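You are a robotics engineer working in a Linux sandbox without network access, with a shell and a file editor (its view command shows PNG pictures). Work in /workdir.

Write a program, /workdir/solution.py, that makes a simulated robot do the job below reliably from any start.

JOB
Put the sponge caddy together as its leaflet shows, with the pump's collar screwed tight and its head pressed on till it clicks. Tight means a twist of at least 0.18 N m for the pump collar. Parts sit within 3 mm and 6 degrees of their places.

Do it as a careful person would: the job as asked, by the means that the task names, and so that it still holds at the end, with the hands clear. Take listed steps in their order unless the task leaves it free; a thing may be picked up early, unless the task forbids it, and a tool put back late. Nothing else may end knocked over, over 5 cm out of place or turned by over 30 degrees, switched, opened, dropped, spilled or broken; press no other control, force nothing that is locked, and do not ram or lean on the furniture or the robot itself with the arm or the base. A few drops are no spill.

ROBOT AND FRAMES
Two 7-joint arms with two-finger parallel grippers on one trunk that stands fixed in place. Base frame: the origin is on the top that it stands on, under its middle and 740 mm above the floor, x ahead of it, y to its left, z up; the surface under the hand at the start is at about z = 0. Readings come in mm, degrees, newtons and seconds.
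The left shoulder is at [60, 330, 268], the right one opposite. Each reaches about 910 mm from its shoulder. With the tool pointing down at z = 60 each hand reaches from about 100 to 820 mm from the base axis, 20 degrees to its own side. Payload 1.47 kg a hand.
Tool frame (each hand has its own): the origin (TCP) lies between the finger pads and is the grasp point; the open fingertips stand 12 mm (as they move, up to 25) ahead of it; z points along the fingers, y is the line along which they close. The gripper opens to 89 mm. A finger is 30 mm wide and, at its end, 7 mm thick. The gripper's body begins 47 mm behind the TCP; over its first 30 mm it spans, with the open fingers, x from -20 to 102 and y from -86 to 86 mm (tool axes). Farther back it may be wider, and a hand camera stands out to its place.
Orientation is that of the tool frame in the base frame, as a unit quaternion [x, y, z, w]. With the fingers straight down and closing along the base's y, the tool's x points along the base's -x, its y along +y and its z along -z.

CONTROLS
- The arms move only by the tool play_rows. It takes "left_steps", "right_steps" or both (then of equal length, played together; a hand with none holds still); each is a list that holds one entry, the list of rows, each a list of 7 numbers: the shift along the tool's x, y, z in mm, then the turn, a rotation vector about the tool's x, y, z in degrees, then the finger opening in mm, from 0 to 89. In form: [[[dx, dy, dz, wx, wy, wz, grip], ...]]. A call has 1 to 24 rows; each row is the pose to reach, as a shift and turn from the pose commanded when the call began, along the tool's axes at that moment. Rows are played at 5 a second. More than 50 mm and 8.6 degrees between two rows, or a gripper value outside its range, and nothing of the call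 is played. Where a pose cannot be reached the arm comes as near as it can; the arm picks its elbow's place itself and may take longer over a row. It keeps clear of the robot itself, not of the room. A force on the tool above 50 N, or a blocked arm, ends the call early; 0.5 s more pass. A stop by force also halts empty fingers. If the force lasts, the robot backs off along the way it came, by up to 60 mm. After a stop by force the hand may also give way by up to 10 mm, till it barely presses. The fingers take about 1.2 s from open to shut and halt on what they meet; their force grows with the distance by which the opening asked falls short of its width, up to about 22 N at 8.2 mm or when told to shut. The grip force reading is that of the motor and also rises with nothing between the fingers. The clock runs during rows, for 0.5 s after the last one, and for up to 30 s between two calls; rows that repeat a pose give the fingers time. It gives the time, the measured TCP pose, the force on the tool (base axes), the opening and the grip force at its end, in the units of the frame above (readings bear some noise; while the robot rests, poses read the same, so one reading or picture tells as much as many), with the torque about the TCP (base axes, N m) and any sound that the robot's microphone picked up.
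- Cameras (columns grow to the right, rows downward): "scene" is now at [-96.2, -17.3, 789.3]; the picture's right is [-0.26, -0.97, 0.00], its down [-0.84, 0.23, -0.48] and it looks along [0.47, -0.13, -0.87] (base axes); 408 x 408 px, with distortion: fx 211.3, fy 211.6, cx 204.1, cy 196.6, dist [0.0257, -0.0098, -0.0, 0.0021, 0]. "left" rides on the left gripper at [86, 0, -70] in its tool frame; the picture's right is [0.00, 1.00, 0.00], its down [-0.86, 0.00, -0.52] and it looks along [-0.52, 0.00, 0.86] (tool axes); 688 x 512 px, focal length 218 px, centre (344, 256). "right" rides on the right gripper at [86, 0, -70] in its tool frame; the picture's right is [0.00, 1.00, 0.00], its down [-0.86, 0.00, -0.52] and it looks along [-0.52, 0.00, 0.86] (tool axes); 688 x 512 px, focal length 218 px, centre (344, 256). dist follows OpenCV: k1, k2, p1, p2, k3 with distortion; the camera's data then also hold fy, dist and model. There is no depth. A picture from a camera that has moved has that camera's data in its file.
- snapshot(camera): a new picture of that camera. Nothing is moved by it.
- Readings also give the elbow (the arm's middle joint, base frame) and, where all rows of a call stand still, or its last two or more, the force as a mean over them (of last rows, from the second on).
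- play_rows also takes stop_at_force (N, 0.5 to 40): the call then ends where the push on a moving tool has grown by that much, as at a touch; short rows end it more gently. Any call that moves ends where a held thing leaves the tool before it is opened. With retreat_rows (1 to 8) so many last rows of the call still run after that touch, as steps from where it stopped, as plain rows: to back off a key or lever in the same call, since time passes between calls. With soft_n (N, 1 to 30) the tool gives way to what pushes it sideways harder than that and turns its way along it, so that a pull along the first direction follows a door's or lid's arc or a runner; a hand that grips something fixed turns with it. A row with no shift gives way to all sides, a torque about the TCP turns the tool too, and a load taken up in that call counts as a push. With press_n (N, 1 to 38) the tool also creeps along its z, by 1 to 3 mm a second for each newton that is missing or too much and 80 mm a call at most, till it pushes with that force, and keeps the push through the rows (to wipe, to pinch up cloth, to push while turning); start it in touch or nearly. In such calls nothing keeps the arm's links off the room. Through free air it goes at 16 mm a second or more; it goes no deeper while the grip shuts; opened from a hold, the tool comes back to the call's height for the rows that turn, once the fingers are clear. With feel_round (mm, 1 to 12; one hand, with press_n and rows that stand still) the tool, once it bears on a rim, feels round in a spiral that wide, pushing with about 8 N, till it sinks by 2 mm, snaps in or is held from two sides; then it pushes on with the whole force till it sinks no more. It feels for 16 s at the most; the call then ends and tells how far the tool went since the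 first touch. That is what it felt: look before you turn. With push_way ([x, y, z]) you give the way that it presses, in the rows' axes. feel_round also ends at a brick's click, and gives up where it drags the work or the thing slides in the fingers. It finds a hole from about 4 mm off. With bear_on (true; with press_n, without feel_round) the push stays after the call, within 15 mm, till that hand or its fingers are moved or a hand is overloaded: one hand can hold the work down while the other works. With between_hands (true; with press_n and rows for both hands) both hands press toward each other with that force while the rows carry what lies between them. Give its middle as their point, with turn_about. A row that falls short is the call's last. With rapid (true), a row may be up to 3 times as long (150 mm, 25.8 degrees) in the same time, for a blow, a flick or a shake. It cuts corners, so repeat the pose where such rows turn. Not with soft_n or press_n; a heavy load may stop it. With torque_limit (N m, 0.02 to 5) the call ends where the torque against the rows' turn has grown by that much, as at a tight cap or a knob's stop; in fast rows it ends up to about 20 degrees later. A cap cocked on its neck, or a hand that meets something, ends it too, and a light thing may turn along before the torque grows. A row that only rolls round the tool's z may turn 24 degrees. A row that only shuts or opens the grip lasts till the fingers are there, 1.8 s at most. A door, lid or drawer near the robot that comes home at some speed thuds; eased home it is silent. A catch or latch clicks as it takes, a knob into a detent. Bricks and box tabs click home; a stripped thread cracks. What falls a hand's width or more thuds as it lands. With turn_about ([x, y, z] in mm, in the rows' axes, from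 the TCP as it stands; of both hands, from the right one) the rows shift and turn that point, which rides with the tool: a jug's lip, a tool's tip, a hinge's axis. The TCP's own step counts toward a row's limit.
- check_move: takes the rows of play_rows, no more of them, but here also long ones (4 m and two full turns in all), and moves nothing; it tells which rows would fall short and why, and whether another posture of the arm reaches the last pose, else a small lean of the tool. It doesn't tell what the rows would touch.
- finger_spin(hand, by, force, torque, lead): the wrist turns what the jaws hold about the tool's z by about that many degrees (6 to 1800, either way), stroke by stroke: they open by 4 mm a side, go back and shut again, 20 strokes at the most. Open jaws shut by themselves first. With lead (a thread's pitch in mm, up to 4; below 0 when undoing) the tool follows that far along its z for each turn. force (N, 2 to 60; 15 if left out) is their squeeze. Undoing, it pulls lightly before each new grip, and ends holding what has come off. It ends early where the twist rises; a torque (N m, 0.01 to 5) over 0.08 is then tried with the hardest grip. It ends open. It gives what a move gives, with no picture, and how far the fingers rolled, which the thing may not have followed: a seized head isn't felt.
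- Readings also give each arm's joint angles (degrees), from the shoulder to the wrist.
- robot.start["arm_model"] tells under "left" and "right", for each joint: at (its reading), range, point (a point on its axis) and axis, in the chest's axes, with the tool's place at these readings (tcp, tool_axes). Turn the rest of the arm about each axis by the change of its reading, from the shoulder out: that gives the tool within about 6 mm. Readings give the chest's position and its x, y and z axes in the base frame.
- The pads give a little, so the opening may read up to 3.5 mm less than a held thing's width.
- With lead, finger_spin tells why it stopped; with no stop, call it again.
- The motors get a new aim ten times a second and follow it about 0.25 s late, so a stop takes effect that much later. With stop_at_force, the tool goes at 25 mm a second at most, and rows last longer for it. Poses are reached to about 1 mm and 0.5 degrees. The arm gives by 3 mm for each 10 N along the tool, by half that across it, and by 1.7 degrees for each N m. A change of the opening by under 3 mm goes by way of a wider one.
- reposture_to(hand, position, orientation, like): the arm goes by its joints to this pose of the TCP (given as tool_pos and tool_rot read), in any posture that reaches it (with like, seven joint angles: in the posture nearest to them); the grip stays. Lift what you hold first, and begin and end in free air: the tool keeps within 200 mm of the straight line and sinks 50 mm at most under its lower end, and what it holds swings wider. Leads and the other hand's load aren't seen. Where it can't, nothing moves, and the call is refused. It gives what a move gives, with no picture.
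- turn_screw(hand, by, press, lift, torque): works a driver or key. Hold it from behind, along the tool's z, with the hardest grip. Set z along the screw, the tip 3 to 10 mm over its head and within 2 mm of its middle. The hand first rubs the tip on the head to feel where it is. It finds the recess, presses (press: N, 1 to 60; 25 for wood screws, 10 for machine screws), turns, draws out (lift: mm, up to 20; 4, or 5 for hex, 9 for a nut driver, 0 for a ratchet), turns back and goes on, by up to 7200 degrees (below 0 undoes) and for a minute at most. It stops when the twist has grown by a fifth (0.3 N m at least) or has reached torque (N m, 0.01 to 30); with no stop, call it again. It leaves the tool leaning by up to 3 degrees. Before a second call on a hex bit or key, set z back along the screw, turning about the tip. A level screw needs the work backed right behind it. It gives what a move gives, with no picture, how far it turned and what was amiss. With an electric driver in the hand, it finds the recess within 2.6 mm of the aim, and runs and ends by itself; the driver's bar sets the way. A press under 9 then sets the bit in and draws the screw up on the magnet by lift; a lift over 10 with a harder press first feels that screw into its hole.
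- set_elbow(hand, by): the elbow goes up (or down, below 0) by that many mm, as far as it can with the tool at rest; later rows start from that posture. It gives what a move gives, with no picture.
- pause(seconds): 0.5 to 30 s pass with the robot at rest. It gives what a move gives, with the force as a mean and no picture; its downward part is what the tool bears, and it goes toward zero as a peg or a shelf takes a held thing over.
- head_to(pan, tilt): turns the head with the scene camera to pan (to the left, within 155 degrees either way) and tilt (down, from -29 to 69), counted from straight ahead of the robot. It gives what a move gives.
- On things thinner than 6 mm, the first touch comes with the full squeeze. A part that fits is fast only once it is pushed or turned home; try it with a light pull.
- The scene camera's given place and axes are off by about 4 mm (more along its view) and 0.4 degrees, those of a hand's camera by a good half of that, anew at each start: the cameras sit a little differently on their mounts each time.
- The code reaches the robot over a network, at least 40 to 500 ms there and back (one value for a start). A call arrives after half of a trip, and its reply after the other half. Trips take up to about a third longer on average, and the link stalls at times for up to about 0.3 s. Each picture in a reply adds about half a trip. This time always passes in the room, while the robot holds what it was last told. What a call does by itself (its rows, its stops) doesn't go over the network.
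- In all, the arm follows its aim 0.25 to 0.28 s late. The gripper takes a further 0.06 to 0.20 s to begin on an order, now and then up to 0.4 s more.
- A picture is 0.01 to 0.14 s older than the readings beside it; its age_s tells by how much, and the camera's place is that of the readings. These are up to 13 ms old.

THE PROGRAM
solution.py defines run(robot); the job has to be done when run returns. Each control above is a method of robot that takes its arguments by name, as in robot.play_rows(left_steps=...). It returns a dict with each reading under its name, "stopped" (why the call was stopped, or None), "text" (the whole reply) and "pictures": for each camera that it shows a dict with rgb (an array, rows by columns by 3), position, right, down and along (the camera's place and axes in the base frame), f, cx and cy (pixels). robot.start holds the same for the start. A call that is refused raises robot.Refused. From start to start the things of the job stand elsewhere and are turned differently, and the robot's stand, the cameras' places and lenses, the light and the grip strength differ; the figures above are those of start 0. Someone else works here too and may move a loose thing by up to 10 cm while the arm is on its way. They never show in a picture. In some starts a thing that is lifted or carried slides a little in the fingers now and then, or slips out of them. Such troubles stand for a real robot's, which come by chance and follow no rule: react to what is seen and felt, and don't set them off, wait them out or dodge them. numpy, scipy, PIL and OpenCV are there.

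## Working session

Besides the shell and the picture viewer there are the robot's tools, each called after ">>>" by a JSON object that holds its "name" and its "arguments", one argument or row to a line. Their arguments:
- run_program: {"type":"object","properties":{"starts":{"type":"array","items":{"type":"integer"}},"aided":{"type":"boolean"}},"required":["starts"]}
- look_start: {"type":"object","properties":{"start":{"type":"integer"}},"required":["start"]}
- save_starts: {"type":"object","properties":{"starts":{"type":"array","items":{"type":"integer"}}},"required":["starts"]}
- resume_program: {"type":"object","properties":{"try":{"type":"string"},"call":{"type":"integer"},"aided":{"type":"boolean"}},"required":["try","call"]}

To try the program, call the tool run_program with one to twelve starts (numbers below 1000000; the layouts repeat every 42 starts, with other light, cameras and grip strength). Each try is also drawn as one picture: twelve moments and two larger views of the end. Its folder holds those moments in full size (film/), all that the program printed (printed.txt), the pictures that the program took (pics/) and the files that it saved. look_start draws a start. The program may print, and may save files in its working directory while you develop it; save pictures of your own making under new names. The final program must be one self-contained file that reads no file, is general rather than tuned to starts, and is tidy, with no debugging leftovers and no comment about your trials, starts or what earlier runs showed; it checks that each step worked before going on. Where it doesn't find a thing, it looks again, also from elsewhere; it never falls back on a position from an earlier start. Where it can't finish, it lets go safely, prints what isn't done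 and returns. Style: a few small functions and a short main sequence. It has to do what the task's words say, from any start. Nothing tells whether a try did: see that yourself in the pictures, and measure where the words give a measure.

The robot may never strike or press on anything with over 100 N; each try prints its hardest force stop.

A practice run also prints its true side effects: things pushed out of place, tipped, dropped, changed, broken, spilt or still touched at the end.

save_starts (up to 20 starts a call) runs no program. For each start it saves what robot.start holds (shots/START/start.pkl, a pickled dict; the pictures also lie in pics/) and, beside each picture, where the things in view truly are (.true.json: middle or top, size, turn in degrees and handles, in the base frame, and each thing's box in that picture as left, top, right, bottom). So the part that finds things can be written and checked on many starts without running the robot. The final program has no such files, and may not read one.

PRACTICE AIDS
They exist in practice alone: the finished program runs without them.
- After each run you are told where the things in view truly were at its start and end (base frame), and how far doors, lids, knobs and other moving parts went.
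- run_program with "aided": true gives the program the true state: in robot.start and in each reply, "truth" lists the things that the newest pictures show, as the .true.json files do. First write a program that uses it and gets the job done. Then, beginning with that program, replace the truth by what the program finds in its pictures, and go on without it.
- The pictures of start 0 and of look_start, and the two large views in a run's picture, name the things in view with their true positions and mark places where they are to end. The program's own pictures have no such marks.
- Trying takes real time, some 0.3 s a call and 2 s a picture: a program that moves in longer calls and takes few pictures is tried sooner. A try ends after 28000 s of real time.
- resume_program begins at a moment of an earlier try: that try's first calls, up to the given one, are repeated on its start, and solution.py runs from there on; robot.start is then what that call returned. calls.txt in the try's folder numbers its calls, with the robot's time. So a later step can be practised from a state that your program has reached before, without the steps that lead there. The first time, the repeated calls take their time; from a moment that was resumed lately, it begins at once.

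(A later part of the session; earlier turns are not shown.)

```bash
cd /workdir/dev; cat s4_scene.py s5_plan.py
```

```text
# ---------------------------------------------------------------- what is where

SEEN = 0.38  # the rating from which a thing counts as seen
CELL, CORNER, CELLS = 2.0, np.array([-450.0, -1000.0]), (700, 900)
FLOOR = lattice(*[low + CELL * (np.arange(count) + 0.5) for low, count in zip(CORNER, CELLS)], [0])
ROOM, COLUMNS = 1, {"left": 2, "right": 4}  # the marks of what is not a thing
# What to keep out of, measured from the work mat's middle: two walls, the next work place and its sloping board.
KEEP_OUT = [Box((402, 9e3), (-9e3, 9e3), (-1, 2000)), Box((-9e3, 9e3), (-9e3, -350), (-1, 2000)),
            Box((-220, 9e3), (500, 9e3), (-1, 200)),
            *[Box((176 + 0.56 * z, 9e3), (366, 9e3), (-1, z + 10)) for z in range(0, 270, 10)]]
WORK_AREA = Box((-400, 330), (-340, 480), (-1, 300))


@dataclass(eq=False)
class Thing:
    name: str
    shape: Shape
    pinches: list = ()
    pose: np.ndarray = None
    fitted: bool = False
    lost: bool = False  # its pose is then where it was last
    moves: int = 0  # how often it has been set down
    seat: object = None  # where it is bound, or was last put
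    number: int = 0
    contents: tuple = ()

    @property
    def bit(self):
        return 1 << self.number

    @property
    def middle(self):
        return apply(self.pose, self.shape.middle)[0]

    @property
    def upright(self):
        return self.pose[2, 2] > 0.99

    @cached_property
    def grips(self):
        return sorted((grip for pinch in self.pinches for grip in pinch.grips(self.shape)), key=lambda grip: grip.cost)

    def family(self):
        """The thing and all that stands in it."""
        return [self] + [member for thing in self.contents for member in thing.family()]

    def carry(self, move):
        for member in self.family():
            member.pose = move @ member.pose

    def place(self, frame):
        if self.pose is None:
            self.pose = frame
        self.carry(self.shape.twin(frame, self.pose) @ inv(self.pose))


def bits(things):
    return sum({thing.bit for thing in things})


def cells_of(points):
    index = ((points[..., :2] - CORNER) / CELL).astype(np.int32)
    return index[..., 0].clip(0, CELLS[0] - 1) * CELLS[1] + index[..., 1].clip(0, CELLS[1] - 1)


def widened(image, reach):
    """Each cell takes the highest value within about reach mm."""
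    steps = round(reach / CELL)
    square = cv2.dilate(image, np.ones((3, 3)), iterations=(steps + 1) // 2)
    return cv2.dilate(square, cv2.getStructuringElement(cv2.MORPH_CROSS, (3, 3)), iterations=steps // 2)


def coded(heights, number):
    """Heights with the number of what they belong to in their last five bits."""
    return (32 * np.ceil(np.maximum(heights, 0) * 2) + number).astype(np.float32)


class Scene:
    """The places of the things and the errors of the cameras, with one joint measure of doubt."""

    def __init__(self, arms, things, mat):
        self.arms, self.things, self.mat = arms, things, mat
        for number, thing in enumerate(things, 3):
            thing.number = number
        self.on_mat = apply(inv(mat), FLOOR)
        self.room = coded(np.max([box.z[1] * box.holds(self.on_mat) for box in KEEP_OUT], 0), 0)
        self.room[norm(FLOOR) < 48] = coded(2000, 0)  # the head's mast
        for number, arm in enumerate(arms, 1):
            self.room[norm((FLOOR - arm.chain.shoulder)[:, :2]) < 62] = coded(320, number)

    def known(self, but=()):
        return [thing for thing in self.things if thing.pose is not None and thing not in but]

    def heights(self, things):
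        """The coded heights of the room with these things in it."""
        tops = self.room.copy()
        for thing in things:
            points = apply(thing.pose, thing.shape.skin)
            np.maximum.at(tops, cells_of(points), coded(points[:, 2] + 0.5, thing.number))
        return tops.reshape(CELLS)

    def looks(self, thing, views):
        return ((view, view.cover(self.known([thing]))) for view in views)

    def ground(self, others):
        """The axes of a lattice over the work area, and a test of points for lying on it but not on these things."""
        inside = WORK_AREA.holds(self.on_mat)
        free = inside & (cv2.erode(widened(self.heights(others), 10), np.ones((7, 7))).ravel() == 0)
        area = [np.arange(low, high, 5) for low, high in zip(FLOOR[inside].min(0)[:2], FLOOR[inside].max(0)[:2])]
        return area, lambda points: free[cells_of(points)]

    def on_table(self, shape, rests, looks, others):
        """The best pose and its rating for each of the ways in which a shape can lie on the free table."""
        starts = [guesses(shape, rest, looks, *self.ground(others)) for rest in rests]
        found = [polish(shape, improve(shape, frames, looks, 3 * FLAT)[0], looks) for frames in starts if len(frames)]
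        return [(max(frame, frame @ pose(yaw=180), key=lambda option: support(shape, option, looks)), score)
                for frame, score in found]

    def on_things(self, thing, looks, others):
        """Likely poses on or against the other things near where the thing was last."""
        shape, heights = thing.shape, self.heights(others)
        tops = cv2.erode(heights, np.ones((3, 3))).ravel() // 32 / 2
        near = (widened(heights, shape.size.max() / 2).ravel() > 0) & (norm((FLOOR - thing.middle)[:, :2]) < 220)

        def sunk(shape, frames):
            points = apply(frames, some(shape.hull, 100))
            return (tops[cells_of(points)] - points[..., 2]).max(-1)

        starts = tumbles(shape, looks, self.ground(others)[0], lambda points: near[cells_of(points)], sunk)
        for first in range(len(starts) // 8):
            frame = improve(shape, starts[first::6], looks, np.repeat([5, 10], 3))[0]
            frame = improve(shape, frame[None], looks, np.repeat([3, 5], 3))[0]
            if abs(sunk(shape, frame)) < 6:
                yield frame

    def search(self, thing, views, rest):
        """Looks for the thing all over the table, standing like this."""
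        others = self.known()
        for frame, score in self.on_table(thing.shape, [rest], list(self.looks(thing, views)), others):
            print("search", thing.name, round(score, 2), frame[:3, 2:].T.round(1).tolist())  # dbg
            thing.pose = frame if score > SEEN else None

    def recover(self, thing, views, rests, hints, unsure):
        """Puts a lost thing where the views best show it, however it lies; tells how well they do, from 0 to 1.

        It is also looked for near the poses hints. The things unsure may have moved too."""
        shape, others, last = thing.shape, self.known([*thing.family(), *unsure]), thing.pose
        looks = [(view, view.cover(others)) for view in views]
        news = [(view.beside(others, apply(self.mat, MAT_OUTLINE)), cover) for view, cover in looks]
        tried = [(frame, 2 * FLAT, 0) for frame, _ in self.on_table(shape, rests, news, others)]
        tried += [(improve(shape, np.array(hints), looks, np.full(6, reach))[0], np.ones(6), 0.02) for reach in (2, 5, 10) if len(hints)]
        tried += [(frame, np.full(6, 3), 0.03) for frame in (self.on_things(thing, news, others) if shape.lies else ())]
        found = [(0, last)]
        for frame, spread, handicap in tried:
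            thing.place(frame)
            fit = measure({thing: looks}, {thing: (spread, pose(thing.middle))}, (3, 2, 1.5, 1, 0.7, 0.5))
            scores = [rate(shape, thing.pose[None], seen)[0][0] for seen in (looks, news)]
            found.append(((2 * fit + sum(scores)) / 4 - handicap, thing.pose))
            print("   ", thing.name, f"{found[-1][0]:.2f} fit {fit:.2f}", np.round(scores, 2), handicap, thing.middle.round(), thing.pose[:3, 2].round(2))  # dbg
        merit, frame = max(found, key=lambda entry: entry[0])
        thing.place(frame if merit > SEEN else last)
        return merit

    def track(self, thing, views, spread, basis=None, near=False):
        """Measures the thing where it is; false if the views show that it is not there.

        It should be off by no more than spread, along and about the axes of basis. Unless it can only be near,
        a pose farther off is taken if it fits much better."""
        looks, expected, found = list(self.looks(thing, views)), thing.pose, []
        basis = pose(thing.middle) if basis is None else basis
        worth = rate(thing.shape, expected[None], looks)[1][0]
        print("  track", thing.name, f"worth {worth:.2f}", end=" ")  # dbg
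        if worth < 0.15:
            print()  # dbg
            return True
        for scale, handicap in [(0, 1), (2, 1.25), (6, 1.35)][:1 if near else 3]:
            if not found or worth > 0.3 and max(fit for fit, _ in found) < 0.72 / handicap:
                thing.place(improve(thing.shape, expected[None], looks, scale * spread, basis)[0] if scale else expected)
                fit = measure({thing: looks}, {thing: (max(scale, 1) * spread, basis)}, (1.5, 1, 0.7, 0.5, 0.5))
                found.append((fit / handicap, thing.pose))
        fit, frame = max(found, key=lambda entry: entry[0])
        score = rate(thing.shape, frame[None], looks)[0][0] * (worth + 0.1) / worth
        self.last = fit, score, [entry[0] for entry in found]  # dbg
        print(np.round([entry[0] for entry in found], 2), f"score {score:.2f}", (inv(basis) @ frame @ inv(expected) @ basis)[:3, 3].round(1), rotvec((inv(basis) @ frame @ inv(expected) @ basis)[:3, :3]).round(1), "" if score + fit > 2 * SEEN else "UNSEEN")  # dbg
        seen = score + fit > 2 * SEEN
        thing.place(frame if seen else expected)
        return seen

    def calibrate(self, views):
        """Measures the cameras' errors together with the places of the things."""
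        things = [thing for thing in self.known() if thing.shape not in (LEAFLET, TRAY)]
        for reaches in (np.geomspace(9, 4, 10), np.geomspace(4, 1.5, 10), np.geomspace(1.5, 0.5, 6)):
            doubts = {thing: (4 * FLAT + (0, 0, 0, 1, 1, 0) * np.array(thing.pose[2, 3] > 1), thing.pose) for thing in things}
            doubts.update({arm.camera: (np.repeat([3, 0.3], 3), None) for arm in self.arms})
            fit = measure({thing: self.looks(thing, views) for thing in things}, doubts, reaches)
            print("calibrated", round(fit, 2), [arm.camera.error.round(2).tolist() for arm in self.arms])  # dbg


def measure(looks, doubts, reaches):
    """Moves things and corrects cameras till the edges fit the looks at each thing; tells how well, from 0 to 1.

    doubts: how far each may be off, along and about the axes of a pose. reaches: how far edges are sought, by rounds."""
    edges = [(thing, view, *visible_edges(thing.shape, thing.pose, view, cover))
             for thing in looks for view, cover in looks[thing]]
    slots = {member: 6 * number + np.arange(6) for number, member in enumerate(doubts)}
    firmness = np.concatenate([spread for spread, _ in doubts.values()]) ** -2.0
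    moved = np.zeros(len(firmness))
    for reach in reaches:
        certainty, pull, fits = np.diag(firmness), -firmness * moved, [np.zeros(10)]
        for thing, view, points, ways in (entry for entry in edges if len(entry[2]) > 10):
            points, ahead = apply(thing.pose, points), apply(thing.pose, points + ways)
            normals = unit((view.project(ahead) - view.project(points))[:, ::-1] * (1, -1))
            offsets, weights, fit = edge_misfit(view, points, normals, reach)
            slopes, used = pixel_slopes(view, points, normals, doubts[thing][1]), slots[thing]
            if view.camera in slots:
                slopes = np.hstack([slopes, -pixel_slopes(view, points, normals, view.frame)])
                used = np.append(used, slots[view.camera])
            certainty[np.ix_(used, used)] += slopes.T @ (slopes * weights[:, None])
            pull[used] += slopes.T @ (weights * offsets)
            fits.append(fit)
        steps = np.linalg.solve(certainty, pull)
        moved += steps
        for member, (_, basis) in doubts.items():
            if member in looks:
                member.place(nudged(member.pose, steps[slots[member]], basis))
            else:
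                member.error += steps[slots[member]]
    return np.concatenate(fits).mean()


def edge_misfit(view, points, normals, reach):
    """How many pixels off each edge point is, how much that counts, and how well it fits, from 0 to 1."""
    scale = view.focal / np.median(apply(inv(view.frame), points)[:, 2])
    reach, blur = min(1 + reach * scale, 9), 0.25 + 0.25 * scale
    offsets, clearness = edge_offsets(view, points, normals, reach)
    weights = np.square(clearness / (1 + np.square(offsets / (0.35 * reach))))
    return offsets, weights * 30 / (30 + weights.sum()) / blur ** 2, clearness * np.exp(-0.5 * np.square(offsets / blur))


# ---------------------------------------------------------------- planning

BACK_OFF = 70  # how far the open hand stands back from a grip to look at it
IN_THE_WAY = 2.5  # the cost of having to set a thing aside
PLAY = 12  # how much wider than a thing the fingers open


@dataclass
class Grip:
    tool: np.ndarray  # in the thing's frame
    width: float
    cost: float
    firm: bool  # whether the thing can be fitted with it, or only set down

    @property
    def opening(self):
        return min(self.width + PLAY, 89)


@dataclass
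class Pinch:
    """A place where a shape can be gripped, with the fingertips going past its centre by one of the bites."""
    centre: tuple
    closing: tuple
    width: float
    bites: tuple
    cost: float = 0
    firm: bool = True
    about: tuple = None  # the axis to tilt the hand about, if not the closing line
    lean: float = 0  # the best tilt

    def grips(self, shape):
        near = shape.skin[norm(shape.skin - self.centre) < 40]
        for tilt, rank, sense in lattice(span(165, 15), range(len(self.bites)), (1,) if shape.period < 360 else (1, -1)):
            turn = spin(self.about or self.closing, tilt)
            across, ahead = sense * turn @ self.closing, turn @ -UP
            place = self.centre - ahead * (fingertip(self.width) - self.bites[int(rank)])
            tool = pose(place, rot=np.column_stack([np.cross(across, ahead), across, ahead]))
            points = apply(inv(tool @ pose([(0, 0, -back) for back in (0, 20, 40)])), shape.hull).reshape(-1, 3)
            points = np.vstack([points, apply(inv(tool), near) - UP])
            if not any(box.holds(points).any() for box in sum(hand_boxes(self.width + 1.5), [CAMERA_BOX])):
                yield Grip(tool, self.width, self.cost + abs(abs(tilt) - self.lean) / 30 + 0.6 * rank, self.firm)


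@cache
def hand_points(opening):
    """Points on the fingers and points on the rest of the hand."""
    fingers, rest = hand_boxes(opening)
    return np.vstack([box.skin(5) for box in fingers]), np.vstack([box.skin(18) for box in rest + [CAMERA_BOX]])


def merged(marks):
    return np.bitwise_or.reduce(marks, -1)


class Terrain:
    """A height map of all that a move can meet. Its checks give the marks of what is in the way, as bits."""

    def __init__(self, scene, without=(), margin=10):
        held = [member for arm in scene.arms if arm.load for member in arm.load.family()]
        tops = scene.heights(scene.known(held + list(without)))
        self.axes, self.margin = scene.mat[:3, :3], margin
        self.maps = {reach: widened(tops, reach).astype(np.int32) for reach in {2, 10, margin, 46 + margin}}

    def marks(self, points, reach, below):
        tops = self.maps[reach].take(cells_of(points))
        return (points[..., 2] - below < tops // 32 / 2) << tops % 32

    def meets(self, points, reach, below):
        return merged(self.marks(points, reach, below))

    def meets_hand(self, tools, opening, near=True):
        fingers, rest = (apply(tools, points) for points in hand_points(round(opening)))
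        if near:
            return self.meets(fingers, 2, 0.4) | self.meets(rest, self.margin, 3)
        return self.meets(fingers, 10, 8) | self.meets(rest, 10, 5)

    def meets_arm(self, arm, postures, others):
        """What the links meet; the other arm, as the balls others, counts as part of the room."""
        balls = arm.chain.balls(postures)[0]
        upper, lower = (self.meets(part, 46 + self.margin, 42 + self.margin) for part in np.split(balls, [UPPER_ARM], -2))
        return upper & ~COLUMNS[arm.name] | lower | ROOM * (norm(balls[..., None, :] - others).min((-1, -2)) < 110)


@dataclass
class Way:
    """How one arm gets along a line of tool poses, the first of which is where it does its work."""
    arm: Arm
    tools: np.ndarray
    postures: np.ndarray
    cost: float
    blockers: int
    choice: int


class Planner:
    """Finds postures and routes for the table as it is now; idle tells each arm where the other one will be.

    Things with the marks movable may be in the way, at a cost. The more restless, the more it leaves to chance."""

    def __init__(self, terrain, idle, movable=0, restless=0.0):
        self.terrain, self.idle, self.movable, self.restless = terrain, idle, movable, restless

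    def ways(self, arm, lines, blockers):
        """The ways along those lines of tool poses that have one, best first."""
        wrists = norm(lines[:, 0, :3, 3] - 250 * lines[:, 0, :3, 2] - arm.chain.shoulder)
        choices = np.flatnonzero((blockers & ~self.movable == 0) & (wrists < 730))
        found = []
        for stances, good, reach in ((STANCES[:1], 0, 2000), (STANCES[1:], 1, 2000), (FOLDED, 3.5, 235)):
            choices = choices[norm((lines[choices, 0, :3, 3] - arm.chain.shoulder)[:, :2]) < reach]
            if len(choices) and min([way.cost for way in found], default=9) > good:
                found += self.solved(arm, lines, np.repeat(choices, len(stances)), np.tile(stances, (len(choices), 1)),
                                     blockers)
        return sorted(found, key=lambda way: way.cost)

    def solved(self, arm, lines, choices, stances, blockers):
        first, there = arm.chain.solve(lines[choices, 0], stances)
        sound = there & np.isfinite(arm.chain.strain(first))
        choices = choices[sound]
        if not sound.any():
            return []
        postures, costs = [first[sound]], CHANCE.exponential(self.restless, len(choices))
        for goals in np.swapaxes(lines[choices, 1:], 0, 1):
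            moved, there = arm.chain.approach(postures[-1], goals, 5)
            postures.append(moved)
            costs[~there] = np.inf
        postures = np.stack(postures, 1)
        costs += arm.chain.strain(postures).max(1)
        met = merged(self.terrain.meets_arm(arm, postures, self.idle[arm])) | blockers[choices]
        return [Way(arm, lines[choice], row, cost + IN_THE_WAY * int(marks).bit_count(), int(marks), choice)
                for choice, row, cost, marks in zip(choices, postures, costs, met)
                if cost < np.inf and not marks & ~self.movable]

    def free_ways(self, arm, lines, opening):
        """Ways for an empty hand that keeps well clear of everything."""
        return self.ways(arm, lines, merged(self.terrain.meets_hand(lines, opening, near=False)))

    def grip_ways(self, arm, grip, frames, shifts, blockers=0):
        """Ways to hold a thing at one of the frames: the grip, two poses behind it, and the grip shifted."""
        tools = (frames @ grip.tool)[:, None]
        backs = tools @ pose([(0, 0, -BACK_OFF / 2), (0, 0, -BACK_OFF)])
        lines = np.concatenate([tools, backs, shifted(tools, shifts)], 1)
        upper = (tools[:, 0, 2, 2] < 0.1) & (tools[:, 0, 2, 3] > 12 + 50 * np.abs(tools[:, 0, 2, 1]))
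        if not upper.any():
            return []
        met = np.full(len(frames), ROOM)
        met[upper] = merged(self.terrain.meets_hand(lines[upper], grip.opening))
        return self.ways(arm, lines, met | blockers)

    def clear(self, arm, start, end, cargo, grace=0):
        """Whether the arm can swing between two postures, with the points cargo riding on the tool.

        An arm that starts closer to something than it should has grace steps to get away from it."""
        postures = np.linspace(start, end, int(np.abs(end - start).max() / 1.2) + 2)
        links = self.terrain.meets_arm(arm, postures, self.idle[arm])
        if links[grace:].any() or (links & ~links[0]).any():
            return False
        points = apply(arm.chain.forward(postures)[2], np.vstack([*hand_points(round(arm.width)), cargo]))
        crowding = np.count_nonzero(self.terrain.marks(points, 10, 8), 1)
        return not crowding[grace:].any() and crowding.max() == crowding[0]

    def raised(self, arm, posture):
        """The posture, then those that it becomes as the tool rises, with the tool's height in each."""
        found, tool = [], arm.chain.forward(posture)[2]
        for rise in np.arange(0, max(460 - tool[2, 3], 1), 15):
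            (posture,), (there,) = arm.chain.approach(posture[None], shifted(tool, rise * UP)[None], 3)
            if rise and (not there or np.isinf(arm.chain.strain(posture))
                         or self.terrain.meets_arm(arm, posture, self.idle[arm]) & ROOM):
                break
            found.append((tool[2, 3] + rise, posture))
        return found

    def vias(self, arm, first, last):
        """Postures to try on a detour: away from the side wall, upright halfway, and then ever farther afield."""
        for posture in (first, last):
            goals = shifted(arm.chain.forward(posture)[2], lattice((0, -50, 50), (60, 120), (0, -60)) @ self.terrain.axes.T)
            yield from arm.chain.approach(np.tile(posture, (len(goals), 1)), goals)[0]
        turn, roll = (first[0] + first[2] + last[0] + last[2]) / 2, (first[6] + last[6]) / 2
        for swing, lean, bend in lattice((0, -40, 40), (0, -25), (60, 100)):
            yield np.array([turn - swing, lean, swing, bend, 0, 180 - bend - lean, roll])
        for spread in np.linspace(8, 40, 500):
            yield first + (last - first) * np.clip(CHANCE.uniform(-0.5, 1.5), 0, 1) + spread * CHANCE.normal(size=7)

    def route(self, arm, goal, cargo):
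        """The postures to swing through, from straight above the arm to straight above the goal, kept low."""
        ups, downs = self.raised(arm, arm.posture), self.raised(arm, goal)
        for height in np.arange(min(ups[0][0], downs[0][0], 470), 480, 15):
            ends = [next((posture for z, posture in side if z >= height - 7), side[-1][1]) for side in (ups, downs)]
            if self.clear(arm, *ends, cargo):
                return ends
        trees = [[[end]] for end in ends]
        for via in (via for via in self.vias(arm, *ends) if np.isfinite(arm.chain.strain(via))):
            for tree in trees:
                paths = [tree[0]] + sorted(tree[1:], key=lambda path: norm(path[-1] - via))[:2]
                path = next((path for path in paths if self.clear(arm, path[-1], via, cargo, 10 * (len(path) == 1))), None)
                tree += [path + [via]] if path else []
            if trees[0][-1][-1] is trees[1][-1][-1]:
                return trees[0][-1] + trees[1][-1][-2::-1]
        raise Failed(f"there is no free route for the {arm.name} arm")
```

```bash
cd /workdir/dev; cat s6_cell.py s8_main.py
```

```text
# ---------------------------------------------------------------- moving and looking

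STATIONS = [(-20, 250, 90), (-20, 130, -90), (-20, -60, 90), (-20, -170, -90)]  # x, y and yaw over the mat
MAT_EDGE = lattice(200 + span(15, 1.5), span(110, 2), [0])  # just behind the mat, where the leaflet can stand
X, Y = (1, 0, 0), (0, 1, 0)


def make_things():
    """All things on the table, those that are easiest to tell first."""
    return {thing.name: thing for thing in [
        Thing("flask", FLASK, [Pinch((0, 0, 72), Y, 52, (12,))]),
        Thing("pot", POT, [Pinch((0, 0, 38), Y, 52, (9, 4)), Pinch((0, 0, 24), Y, 52, (12, 4), 1, False)]),
        Thing("rail block", RAIL_BLOCK),
        Thing("rail", RAIL, [Pinch((0, 0, 135), Y, 14, (12, 6), about=X, lean=30)]),
        Thing("pump stand", PUMP_STAND),
        Thing("pump", PUMP, [Pinch((0, 0, 104), Y, 16, (9, 5, 1)), Pinch((0, 0, 109), Y, 16, (9, 6), 0.7)]),
        Thing("base", BASE, [*[Pinch((0, y, 42), Y, 14.5, (15, 9)) for y in (-43.25, 43.25)],
                             *[Pinch((x, 0, 42), X, 5.8, (6,), 1) for x in (-46.1, 46.1)]]),
        Thing("divider", DIVIDER, [Pinch((0, 0, 40), X, 4, (12, 5)), Pinch((0, 0, 43), Y, 80, (-4, -6), 2)]),
        Thing("divider block", DIVIDER_BLOCK),
        Thing("tray", TRAY),
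        Thing("leaflet", LEAFLET),
        Thing("brush", BRUSH, [Pinch((0, 0, 67), Y, 31, (18, 12, 4))]),
        Thing("pan", PAN, [Pinch((0, -49.5, 10), X, 14, (8, 3, 0.8)),
                           *[Pinch((x, y, 8), X, 3, (3,), 2, False) for x in (-37, 37) for y in (-10, 30)],
                           Pinch((0, 55, 8), Y, 3, (3,), 2, False)]),
        Thing("grid", GRID, [Pinch((0, 0, 22), X, 10, (15, 7)), Pinch((0, 0, 22), Y, 22, (15, 7), 0.5),
                             Pinch((0, 0, 1.5), Y, 70, (10, 0), 2, False)]),
        Thing("collar", COLLAR, [Pinch((0, 0, 10), Y, 34, (8, 2, -4))]),
        Thing("head", HEAD, [Pinch((0, 0, 17), Y, 26.4, (15, 8, 2)), Pinch((13.6, 0, 17), X, 53.7, (8, 2), 2, False)])]}


HOLDERS = {"rail": ("rail block", 4), "pump": ("pump stand", 10), "divider": ("divider block", 5)}  # and how high


def whole_arm(arm, posture):
    """Balls that cover the arm and its hand."""
    balls, tool = arm.chain.balls(posture)
    return np.vstack([balls, apply(tool, [(0, 45, -70), (0, -45, -70), (70, 0, -75), (0, 0, -10)])])


class Cell:
    """The robot at its table."""

    def __init__(self, robot):
        self.arms = self.left, self.right = [Arm(robot, name) for name in ("left", "right")]
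        self.things, self.setbacks = make_things(), 0
        views = [View(robot.start["pictures"][arm.name], arm.camera, arm.width) for arm in self.arms]
        self.scene = Scene(self.arms, list(self.things.values()), find_mat(views))
        self.parking = {arm: self.parking_posture(arm) for arm in self.arms}

    def other(self, arm):
        return self.right if arm is self.left else self.left

    def parking_posture(self, arm):
        """A posture high up and as far to the arm's own side as the walls allow."""
        yaws = -arm.chain.sense * np.arange(50, -31, -10)
        tools = pose(arm.chain.shoulder + spin(UP, yaws) @ (290, 0, 270), rot=downward(yaws))
        ways = Planner(Terrain(self.scene), {arm: np.full((1, 3), 9e3)}).free_ways(arm, tools[:, None], 89)
        if not ways:
            raise Failed(f"there is no room to park the {arm.name} arm")
        return min(ways, key=lambda way: way.choice + 5 * way.cost).postures[0]

    def terrain(self, without=()):
        """The table's heights; after setbacks, the hand and the arm may go closer to things."""
        return Terrain(self.scene, without, (10, 6, 4, 2)[min(self.setbacks, 3)])

    def planner(self, without=(), movable=()):
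        idle = {self.other(arm): whole_arm(arm, self.parking[arm]) for arm in self.arms}
        return Planner(self.terrain(without), idle, bits(movable), 0.3 * self.setbacks)

    def park(self, arm):
        if not arm.parked:
            self.travel(arm, self.parking[arm], alone=False)
            arm.parked = True

    def travel(self, arm, goal, alone=True):
        """Takes the arm up, across and down to a posture, after parking the other one."""
        other = self.other(arm)
        if alone:
            self.park(other)
        if not arm.load and arm.opening < arm.width - 3:
            arm.grip(arm.width + PLAY)
        cargo = apply(inv(arm.tool) @ arm.load.pose, arm.load.shape.hull) if arm.load else NOWHERE
        route = Planner(self.terrain(), {arm: whole_arm(other, other.posture)}).route(arm, goal, cargo)
        rise = (arm.chain.forward(route[0])[2] - arm.chain.forward(arm.posture)[2])[2, 3]
        if rise > 1:
            arm.move(shifted(arm.tool, rise * UP), step=15 if arm.load else 30, hold=0)
        for posture in route[1:]:
            arm.swing(posture)
        arm.move(arm.chain.forward(goal)[2])

    def views_from(self, place, yaws, arms=None):
        """Two pictures side by side, with the hand above a place and its camera toward one of the yaws."""
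        shifts = np.array(sorted(lattice(span(90, 30), span(90, 30), [0, 60]), key=norm))[:, None]
        lines = pose(place + shifts, rot=downward(yaws)).reshape(-1, 1, 4, 4) @ pose([(0, -40, 0), (0, 40, 0)])
        planner = self.planner()
        ways = [way for arm in arms or self.arms if not arm.load for way in planner.free_ways(arm, lines, 89)]
        for way in sorted(ways, key=lambda way: way.cost + norm(shifts[way.choice // len(yaws), 0]) / 60
                          + 0.7 * way.arm.parked)[:20:4]:
            try:
                self.travel(way.arm, way.postures[0])
                way.arm.grip(89)
                first = way.arm.picture()
                way.arm.move(way.tools[1])
                return [first, way.arm.picture()]
            except Failed as trouble:
                print(trouble)
        return []

    def views_of(self, point, height):
        return self.views_from(np.append(point[:2], height), np.arange(0, 360, 30))

    def views_round(self, point):
        return [view for yaw in (0, 120, 240) for view in self.views_from(np.append(point[:2], 220), yaw + span(40, 20))]

    def survey(self, turn=0):
        """Pictures of the whole work area."""
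        mat = self.scene.mat
        return [view for x, y, yaw in STATIONS
                for view in self.views_from(apply(mat, (x, y, 305))[0], np.array([yaw_of(mat) + yaw + turn]))]

    def take_stock(self):
        """Finds every thing, and then measures the cameras' errors on them."""
        views = []
        for turn in (0, 180, 90):
            views += self.survey(turn)
            for thing in self.things.values():
                if thing.pose is None:
                    self.discover(thing, views)
            absent = [thing.name for thing in self.things.values() if thing.pinches and thing.pose is None]
            if not absent:
                break
        else:
            raise Failed(f"not found: {', '.join(absent)}")
        for arm in (self.right, self.left):
            reach = (self.things["base"].middle - arm.chain.shoulder) * (1, 1, 0)
            place = arm.chain.shoulder * (1, 1, 0) + unit(reach) * np.clip(norm(reach), 300, 520) + 190 * UP
            for yaw in np.degrees(np.arctan2(reach[1], reach[0])) + np.array([-120, 0, 120]):
                views += self.views_from(place, yaw + span(20, 20), [arm])
        self.scene.calibrate(views)

    def discover(self, thing, views):
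        """Looks for a thing in its holder or standing on the table."""
        for part, (holder, height) in HOLDERS.items():
            part, holder = self.things[part], self.things[holder]
            if thing is part and holder.pose is not None:
                part.pose = shifted(holder.pose, height * UP)
            elif thing is holder and part.pose is not None:
                holder.pose = shifted(part.pose, -height * UP)
            elif thing is part:
                return self.scene.search(part, views, pose(height * UP))
        if thing.shape is LEAFLET:
            frames = self.scene.mat @ pose(MAT_EDGE, -90) @ LEAFLET.rests[1]
            thing.pose = frames[rate(LEAFLET, frames, list(self.scene.looks(thing, views)), 2)[0].argmax()]
        elif thing.pose is None:
            self.scene.search(thing, views, np.eye(4))

    def find(self, thing):
        """Looks for a thing that is not where it was, however it lies: round about there, then everywhere."""
        views, rests, hints, unsure = [], thing.shape.rests, [], []
        if thing.seat and thing.seat.parent:
            hints = shifted(thing.seat.nearest(thing), np.linspace(0, thing.seat.shifts()[-1], 5))
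        if thing.name in HOLDERS:
            holder, height = self.things[HOLDERS[thing.name][0]], HOLDERS[thing.name][1]
            rests, unsure = [pose(height * UP), *rests[1:]], [holder]
        for turn in (None, 0, None, 180):
            views = views[-8:] + (self.views_round(thing.middle) if turn is None else self.survey(turn))
            if self.scene.recover(thing, views, rests, hints, unsure) > (0.48 if len(views) < 8 else SEEN):
                thing.lost = False
                if unsure and thing.upright and thing.pose[2, 3] < height + 2:
                    holder.pose = shifted(thing.pose, -height * UP)
                return
        raise Failed(f"the {thing.name} was not found")

    def look_at_caddy(self, views, part):
        """Measures the base, and the part if it is one that stands in it."""
        base = self.things["base"]
        if not self.scene.track(base, views, (1, 1, 1, 1, 1, 0.5) * FLAT):
            raise Missing(base, "is no longer where it was")
        if part is not base:
            self.scene.track(part, views, 0.7 * FLAT, near=True)

    def measure(self, thing, views):
        """Tracks a thing that no hand holds; tells whether it is there."""
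        if thing.fitted:
            self.look_at_caddy(views, thing)
            return True
        lowest = apply(thing.pose, thing.shape.hull)[:, 2].min()
        spread = 1.5 * FLAT if lowest < 1.5 else RAISED
        return self.scene.track(thing, views, spread, pose(thing.middle * (1, 1, 0) + lowest * UP))


# ---------------------------------------------------------------- the job

LEAFLET_STEPS = {  # for each part: what it goes into, its place there, the shifts to line it up at, and the push (N)
    "pan": ("base", (0, -22.3, 9), [(0, -89, 48), (0, -89, 1.4)], 4),
    "grid": ("base", (0, 0, 26), [32 * UP], 4),
    "divider": ("base", (22, 0, 30), [28 * UP], 4),
    "flask": ("base", (-81.5, 0, 8), [30 * UP], 4),
    "pump": ("flask", (0, 0, 22), [95 * UP, 36 * UP], 4),
    "collar": ("pump", (0, 0, 83), [54 * UP, 30 * UP], 4),
    "head": ("collar", (0, 0, 42.7), [16 * UP], 22),
    "pot": ("base", (81.5, 0, 8), [30 * UP], 4),
    "brush": ("pot", (0, 0, 4.3), [48 * UP], 4),
    "rail": ("base", (0, 40.6, 8), [32 * UP], 4)}
STEADYING = [Grip(pose((0, 0, 68), rot=downward(0, -tilt)) @ pose((0, 0, -12)), 56, abs(tilt - 55) / 10, True)
             for tilt in (55, 65, 48)]  # on the flask, from its side, with the camera under the hand
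SITE = np.vstack([lattice(span(120, 20), span(56, 14), [3]), lattice(span(48, 16), np.arange(-185, -60, 15), [3])])
SCREWING = Grip(pose((0, 0, 129), rot=downward(0)), 34, 0, True)  # on the collar, from the flask's foot
STROKE = 36  # how far the hand rolls to either side
TIGHT = 0.25  # N m
SCREWED_DOWN = (0, 0, 77)  # the tight collar's place on the pump


class Assembler(Fitter):
    """Follows the leaflet."""
    site = None

    def seat(self, name):
        parent, place, entries, push = LEAFLET_STEPS[name]
        return Seat(self.things[parent], [pose(place)], entries, push)

    def seat_cost(self, thing, seat):
        """How awkward the step is that sets the thing in its seat."""
        if thing.name in HOLDERS and not self.transfer(thing, seat):
            return np.inf
        screwing = self.screwing_ways(self.things["flask"].pose)[0] - 3 if thing.shape is COLLAR else 0
        return max(screwing, min([np.inf] + [cost for cost, *_ in self.fitting_grips(thing, seat)]))

    def reach_cost(self, thing, _):
        """How awkward it is to get at a part that still lies where it was."""
        if thing.moves or thing.name in HOLDERS:
            return 0
        planner, frames = self.planner([thing], self.loose(thing)), thing.shape.twins(thing.pose)
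        costs = (grip.cost + way.cost - IN_THE_WAY * way.blockers.bit_count() for grip in thing.grips
                 for arm in self.arms for way in planner.grip_ways(arm, grip, frames, [40 * UP]))
        return next((cost for cost in costs if cost < 5), np.inf)

    def rehearse(self, site, judge):
        """Goes through the steps in thought with the base at this pose; gives the worst one's cost and part."""
        kept, costs = {thing: dict(vars(thing)) for thing in self.things.values()}, {}
        self.things["base"].pose = site
        for name in LEAFLET_STEPS:
            thing, seat = self.things[name], self.seat(name)
            costs[thing] = judge(thing, seat)
            seat.receive(thing)
            if costs[thing] == np.inf:
                break
        for thing, state in kept.items():
            vars(thing).update(state)
        print("site", site[:2, 3].round(), yaw_of(site).round(), np.round(list(costs.values()), 1))  # dbg
        return max(costs.values()), max(costs, key=costs.get)

    def sites(self):
        """Other poses for the base with room for its drawer: within both arms' reach, free and near ones first."""
        base = self.things["base"]
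        sites = (self.scene.mat @ pose(lattice(span(120, 20), span(240, 20), [0])[:, None], np.arange(0, 360, 20))).reshape(-1, 4, 4)
        marks = Terrain(self.scene, [base]).meets(apply(sites, SITE), 10, 0)
        sites, marks = (values[marks & ~bits(self.loose()) == 0] for values in (sites, marks))
        reaches = norm(apply(sites, [(-81, 0, 0), (0, -230, 0), (81, 0, 0)])[:, None, :, :2]
                       - np.array([arm.chain.shoulder[None, :2] for arm in self.arms]))
        beyond = np.abs(reaches - reaches.clip(270, 640))
        costs = (beyond[..., 0].sum(1) + beyond[..., 1:].min(1).sum(1)) / 40 + [int(mark).bit_count() for mark in marks]
        costs += norm((sites - base.pose)[:, :3, 3]) / 400 + np.abs(yaw_of(inv(base.pose) @ sites)) / 200
        for _ in range(min(len(sites), 24)):
            best = sites[costs.argmin()]
            yield best
            costs += 9 * (norm(apply(sites, (100, 0, 0)) - apply(best, (100, 0, 0)))[:, 0] < 60)

    def choose_site(self):
        """Where the base is to stand: where it is, unless the job cannot be done well there."""
        base = self.things["base"]
        best, cost = base.pose, self.rehearse(base.pose, self.seat_cost)[0] - 1
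        for site in self.sites() if cost > 2 else ():
            if self.transfer(base, on_table(site[None])) and (new_cost := self.rehearse(site, self.seat_cost)[0]) < cost:
                best, cost = site, new_cost
            if cost < 2:
                break
        return best

    def prepare(self):
        """Sets aside what the caddy would put out of reach and moves the base if need be; tells whether all is ready."""
        base = self.things["base"]
        self.site = self.choose_site() if self.site is None else self.site
        if not any(arm.load for arm in self.arms):
            cost, thing = self.rehearse(self.site, self.reach_cost)
            if cost == np.inf and self.setbacks < 4:
                self.set_aside(thing, apply(self.site, SITE * (1.3, 1.3, 1)))
                return False
            if sum(apart(base.pose, self.site)) < 12:
                return True
        self.advance(base, on_table(self.site[None]))
        return False

    def screwing_ways(self, flask):
        """The best pair of ways: one hand to steady the flask at this pose, the other to turn the collar."""
        planner, pairs = self.planner([self.things[name] for name in ("flask", "pump", "collar")], self.loose()), []
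        holds = [(way.cost + grip.cost, way) for grip in STEADYING for arm in self.arms
                 for way in planner.grip_ways(arm, grip, FLASK.twins(flask), [0 * UP])]
        for cost, hold in sorted(holds, key=lambda entry: entry[0]):
            if pairs and cost > min(pairs, key=lambda entry: entry[0])[0] - 0.5:
                break
            arm = self.other(hold.arm)
            facing = np.degrees(np.arctan2(*hold.tools[0, 1::-1, 2]))
            tools = pose(flask[:3, 3], facing + np.array([0, -15, 15])) @ SCREWING.tool
            lines = tools[:, None] @ pose([(0, 0, -back) for back in (0, 35, BACK_OFF, 0, 0)], STROKE * np.array([0, 0, 0, 1, -1]))
            planner.idle[arm] = whole_arm(hold.arm, hold.postures[0])
            turns = planner.ways(arm, lines, merged(planner.terrain.meets_hand(lines, SCREWING.opening)))
            pairs += [(cost + turn.cost + 0.3 * turn.choice, hold, turn) for turn in turns]
        return min(pairs, key=lambda entry: entry[0], default=(np.inf, None, None))

    @staticmethod
    def screw(arm):
        """Turns the collar stroke by stroke until it stops at once, and bears the twist; tells whether it did.

        The grip is light, so that it slips before the thread can strip, and grows only after the thread's length."""
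        middle = arm.tool
        for stroke in range(18):
            arm.move(middle @ pose(yaw=-STROKE))
            idle = arm.torque[2]
            arm.grip(SCREWING.width - 5 - max(0, stroke - 11))
            if not arm.glide(middle @ pose((0, 0, 1.5), STROKE), torque_limit=TIGHT):
                arm.glide(arm.tool @ pose(yaw=4), hold=3)
            tight = abs(arm.torque[2] - idle) > TIGHT and yaw_of(inv(middle) @ arm.tool) < 0
            print("  stroke", round(arm.torque[2] - idle, 2), (inv(middle) @ arm.tool)[:3, 3].round(1), round(yaw_of(inv(middle) @ arm.tool)), arm.force, arm.width, arm.heard)  # dbg
            middle = shifted(middle, arm.force * (0.1, 0.1, 0))
            arm.grip(SCREWING.opening)
            if tight:
                break
        arm.move(middle)
        return tight

    def tighten(self):
        """Screws the collar down while the other hand keeps the flask from turning; tells whether it is tight."""
        flask, collar = self.things["flask"], self.things["collar"]
        cost, hold, turn = self.screwing_ways(flask.pose)
        if not hold:
            raise Failed("the two hands do not both get to the flask")
        print("screw", round(cost, 1), hold.arm.name, hold.postures[0].round(), turn.postures[0].round(), hold.blockers)  # dbg
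        if not self.make_room([hold, turn]) or not self.reach_for(flask, hold, STEADYING[0].opening):
            return False
        try:
            hold.arm.grip(0)
            turn.tools = shifted(turn.tools, (collar.pose - turn.tools[0])[:3, 3] * (1, 1, 0))
            if not self.reach_for(collar, turn, SCREWING.opening, alone=False):
                return False
            tight = self.screw(turn.arm)
            self.withdraw(turn.arm, SCREWING.opening)
            self.park(turn.arm)
        finally:
            self.withdraw(hold.arm, STEADYING[0].opening)
        self.inspect(collar, Seat(self.things["pump"], [pose(SCREWED_DOWN)], [UP]), [hold.arm.picture()], 1.5)
        return tight


def run(robot):
    cell = Assembler(robot)
    try:
        cell.take_stock()
        cell.persist(cell.prepare)
        for name in LEAFLET_STEPS:
            print("=====", name)  # dbg
            cell.persist(lambda: cell.advance(cell.things[name], cell.seat(name)))
            if name == "collar":
                cell.persist(cell.tighten)
    except Failed as trouble:
        print("NOT DONE", trouble)
    cell.stand_clear()
```

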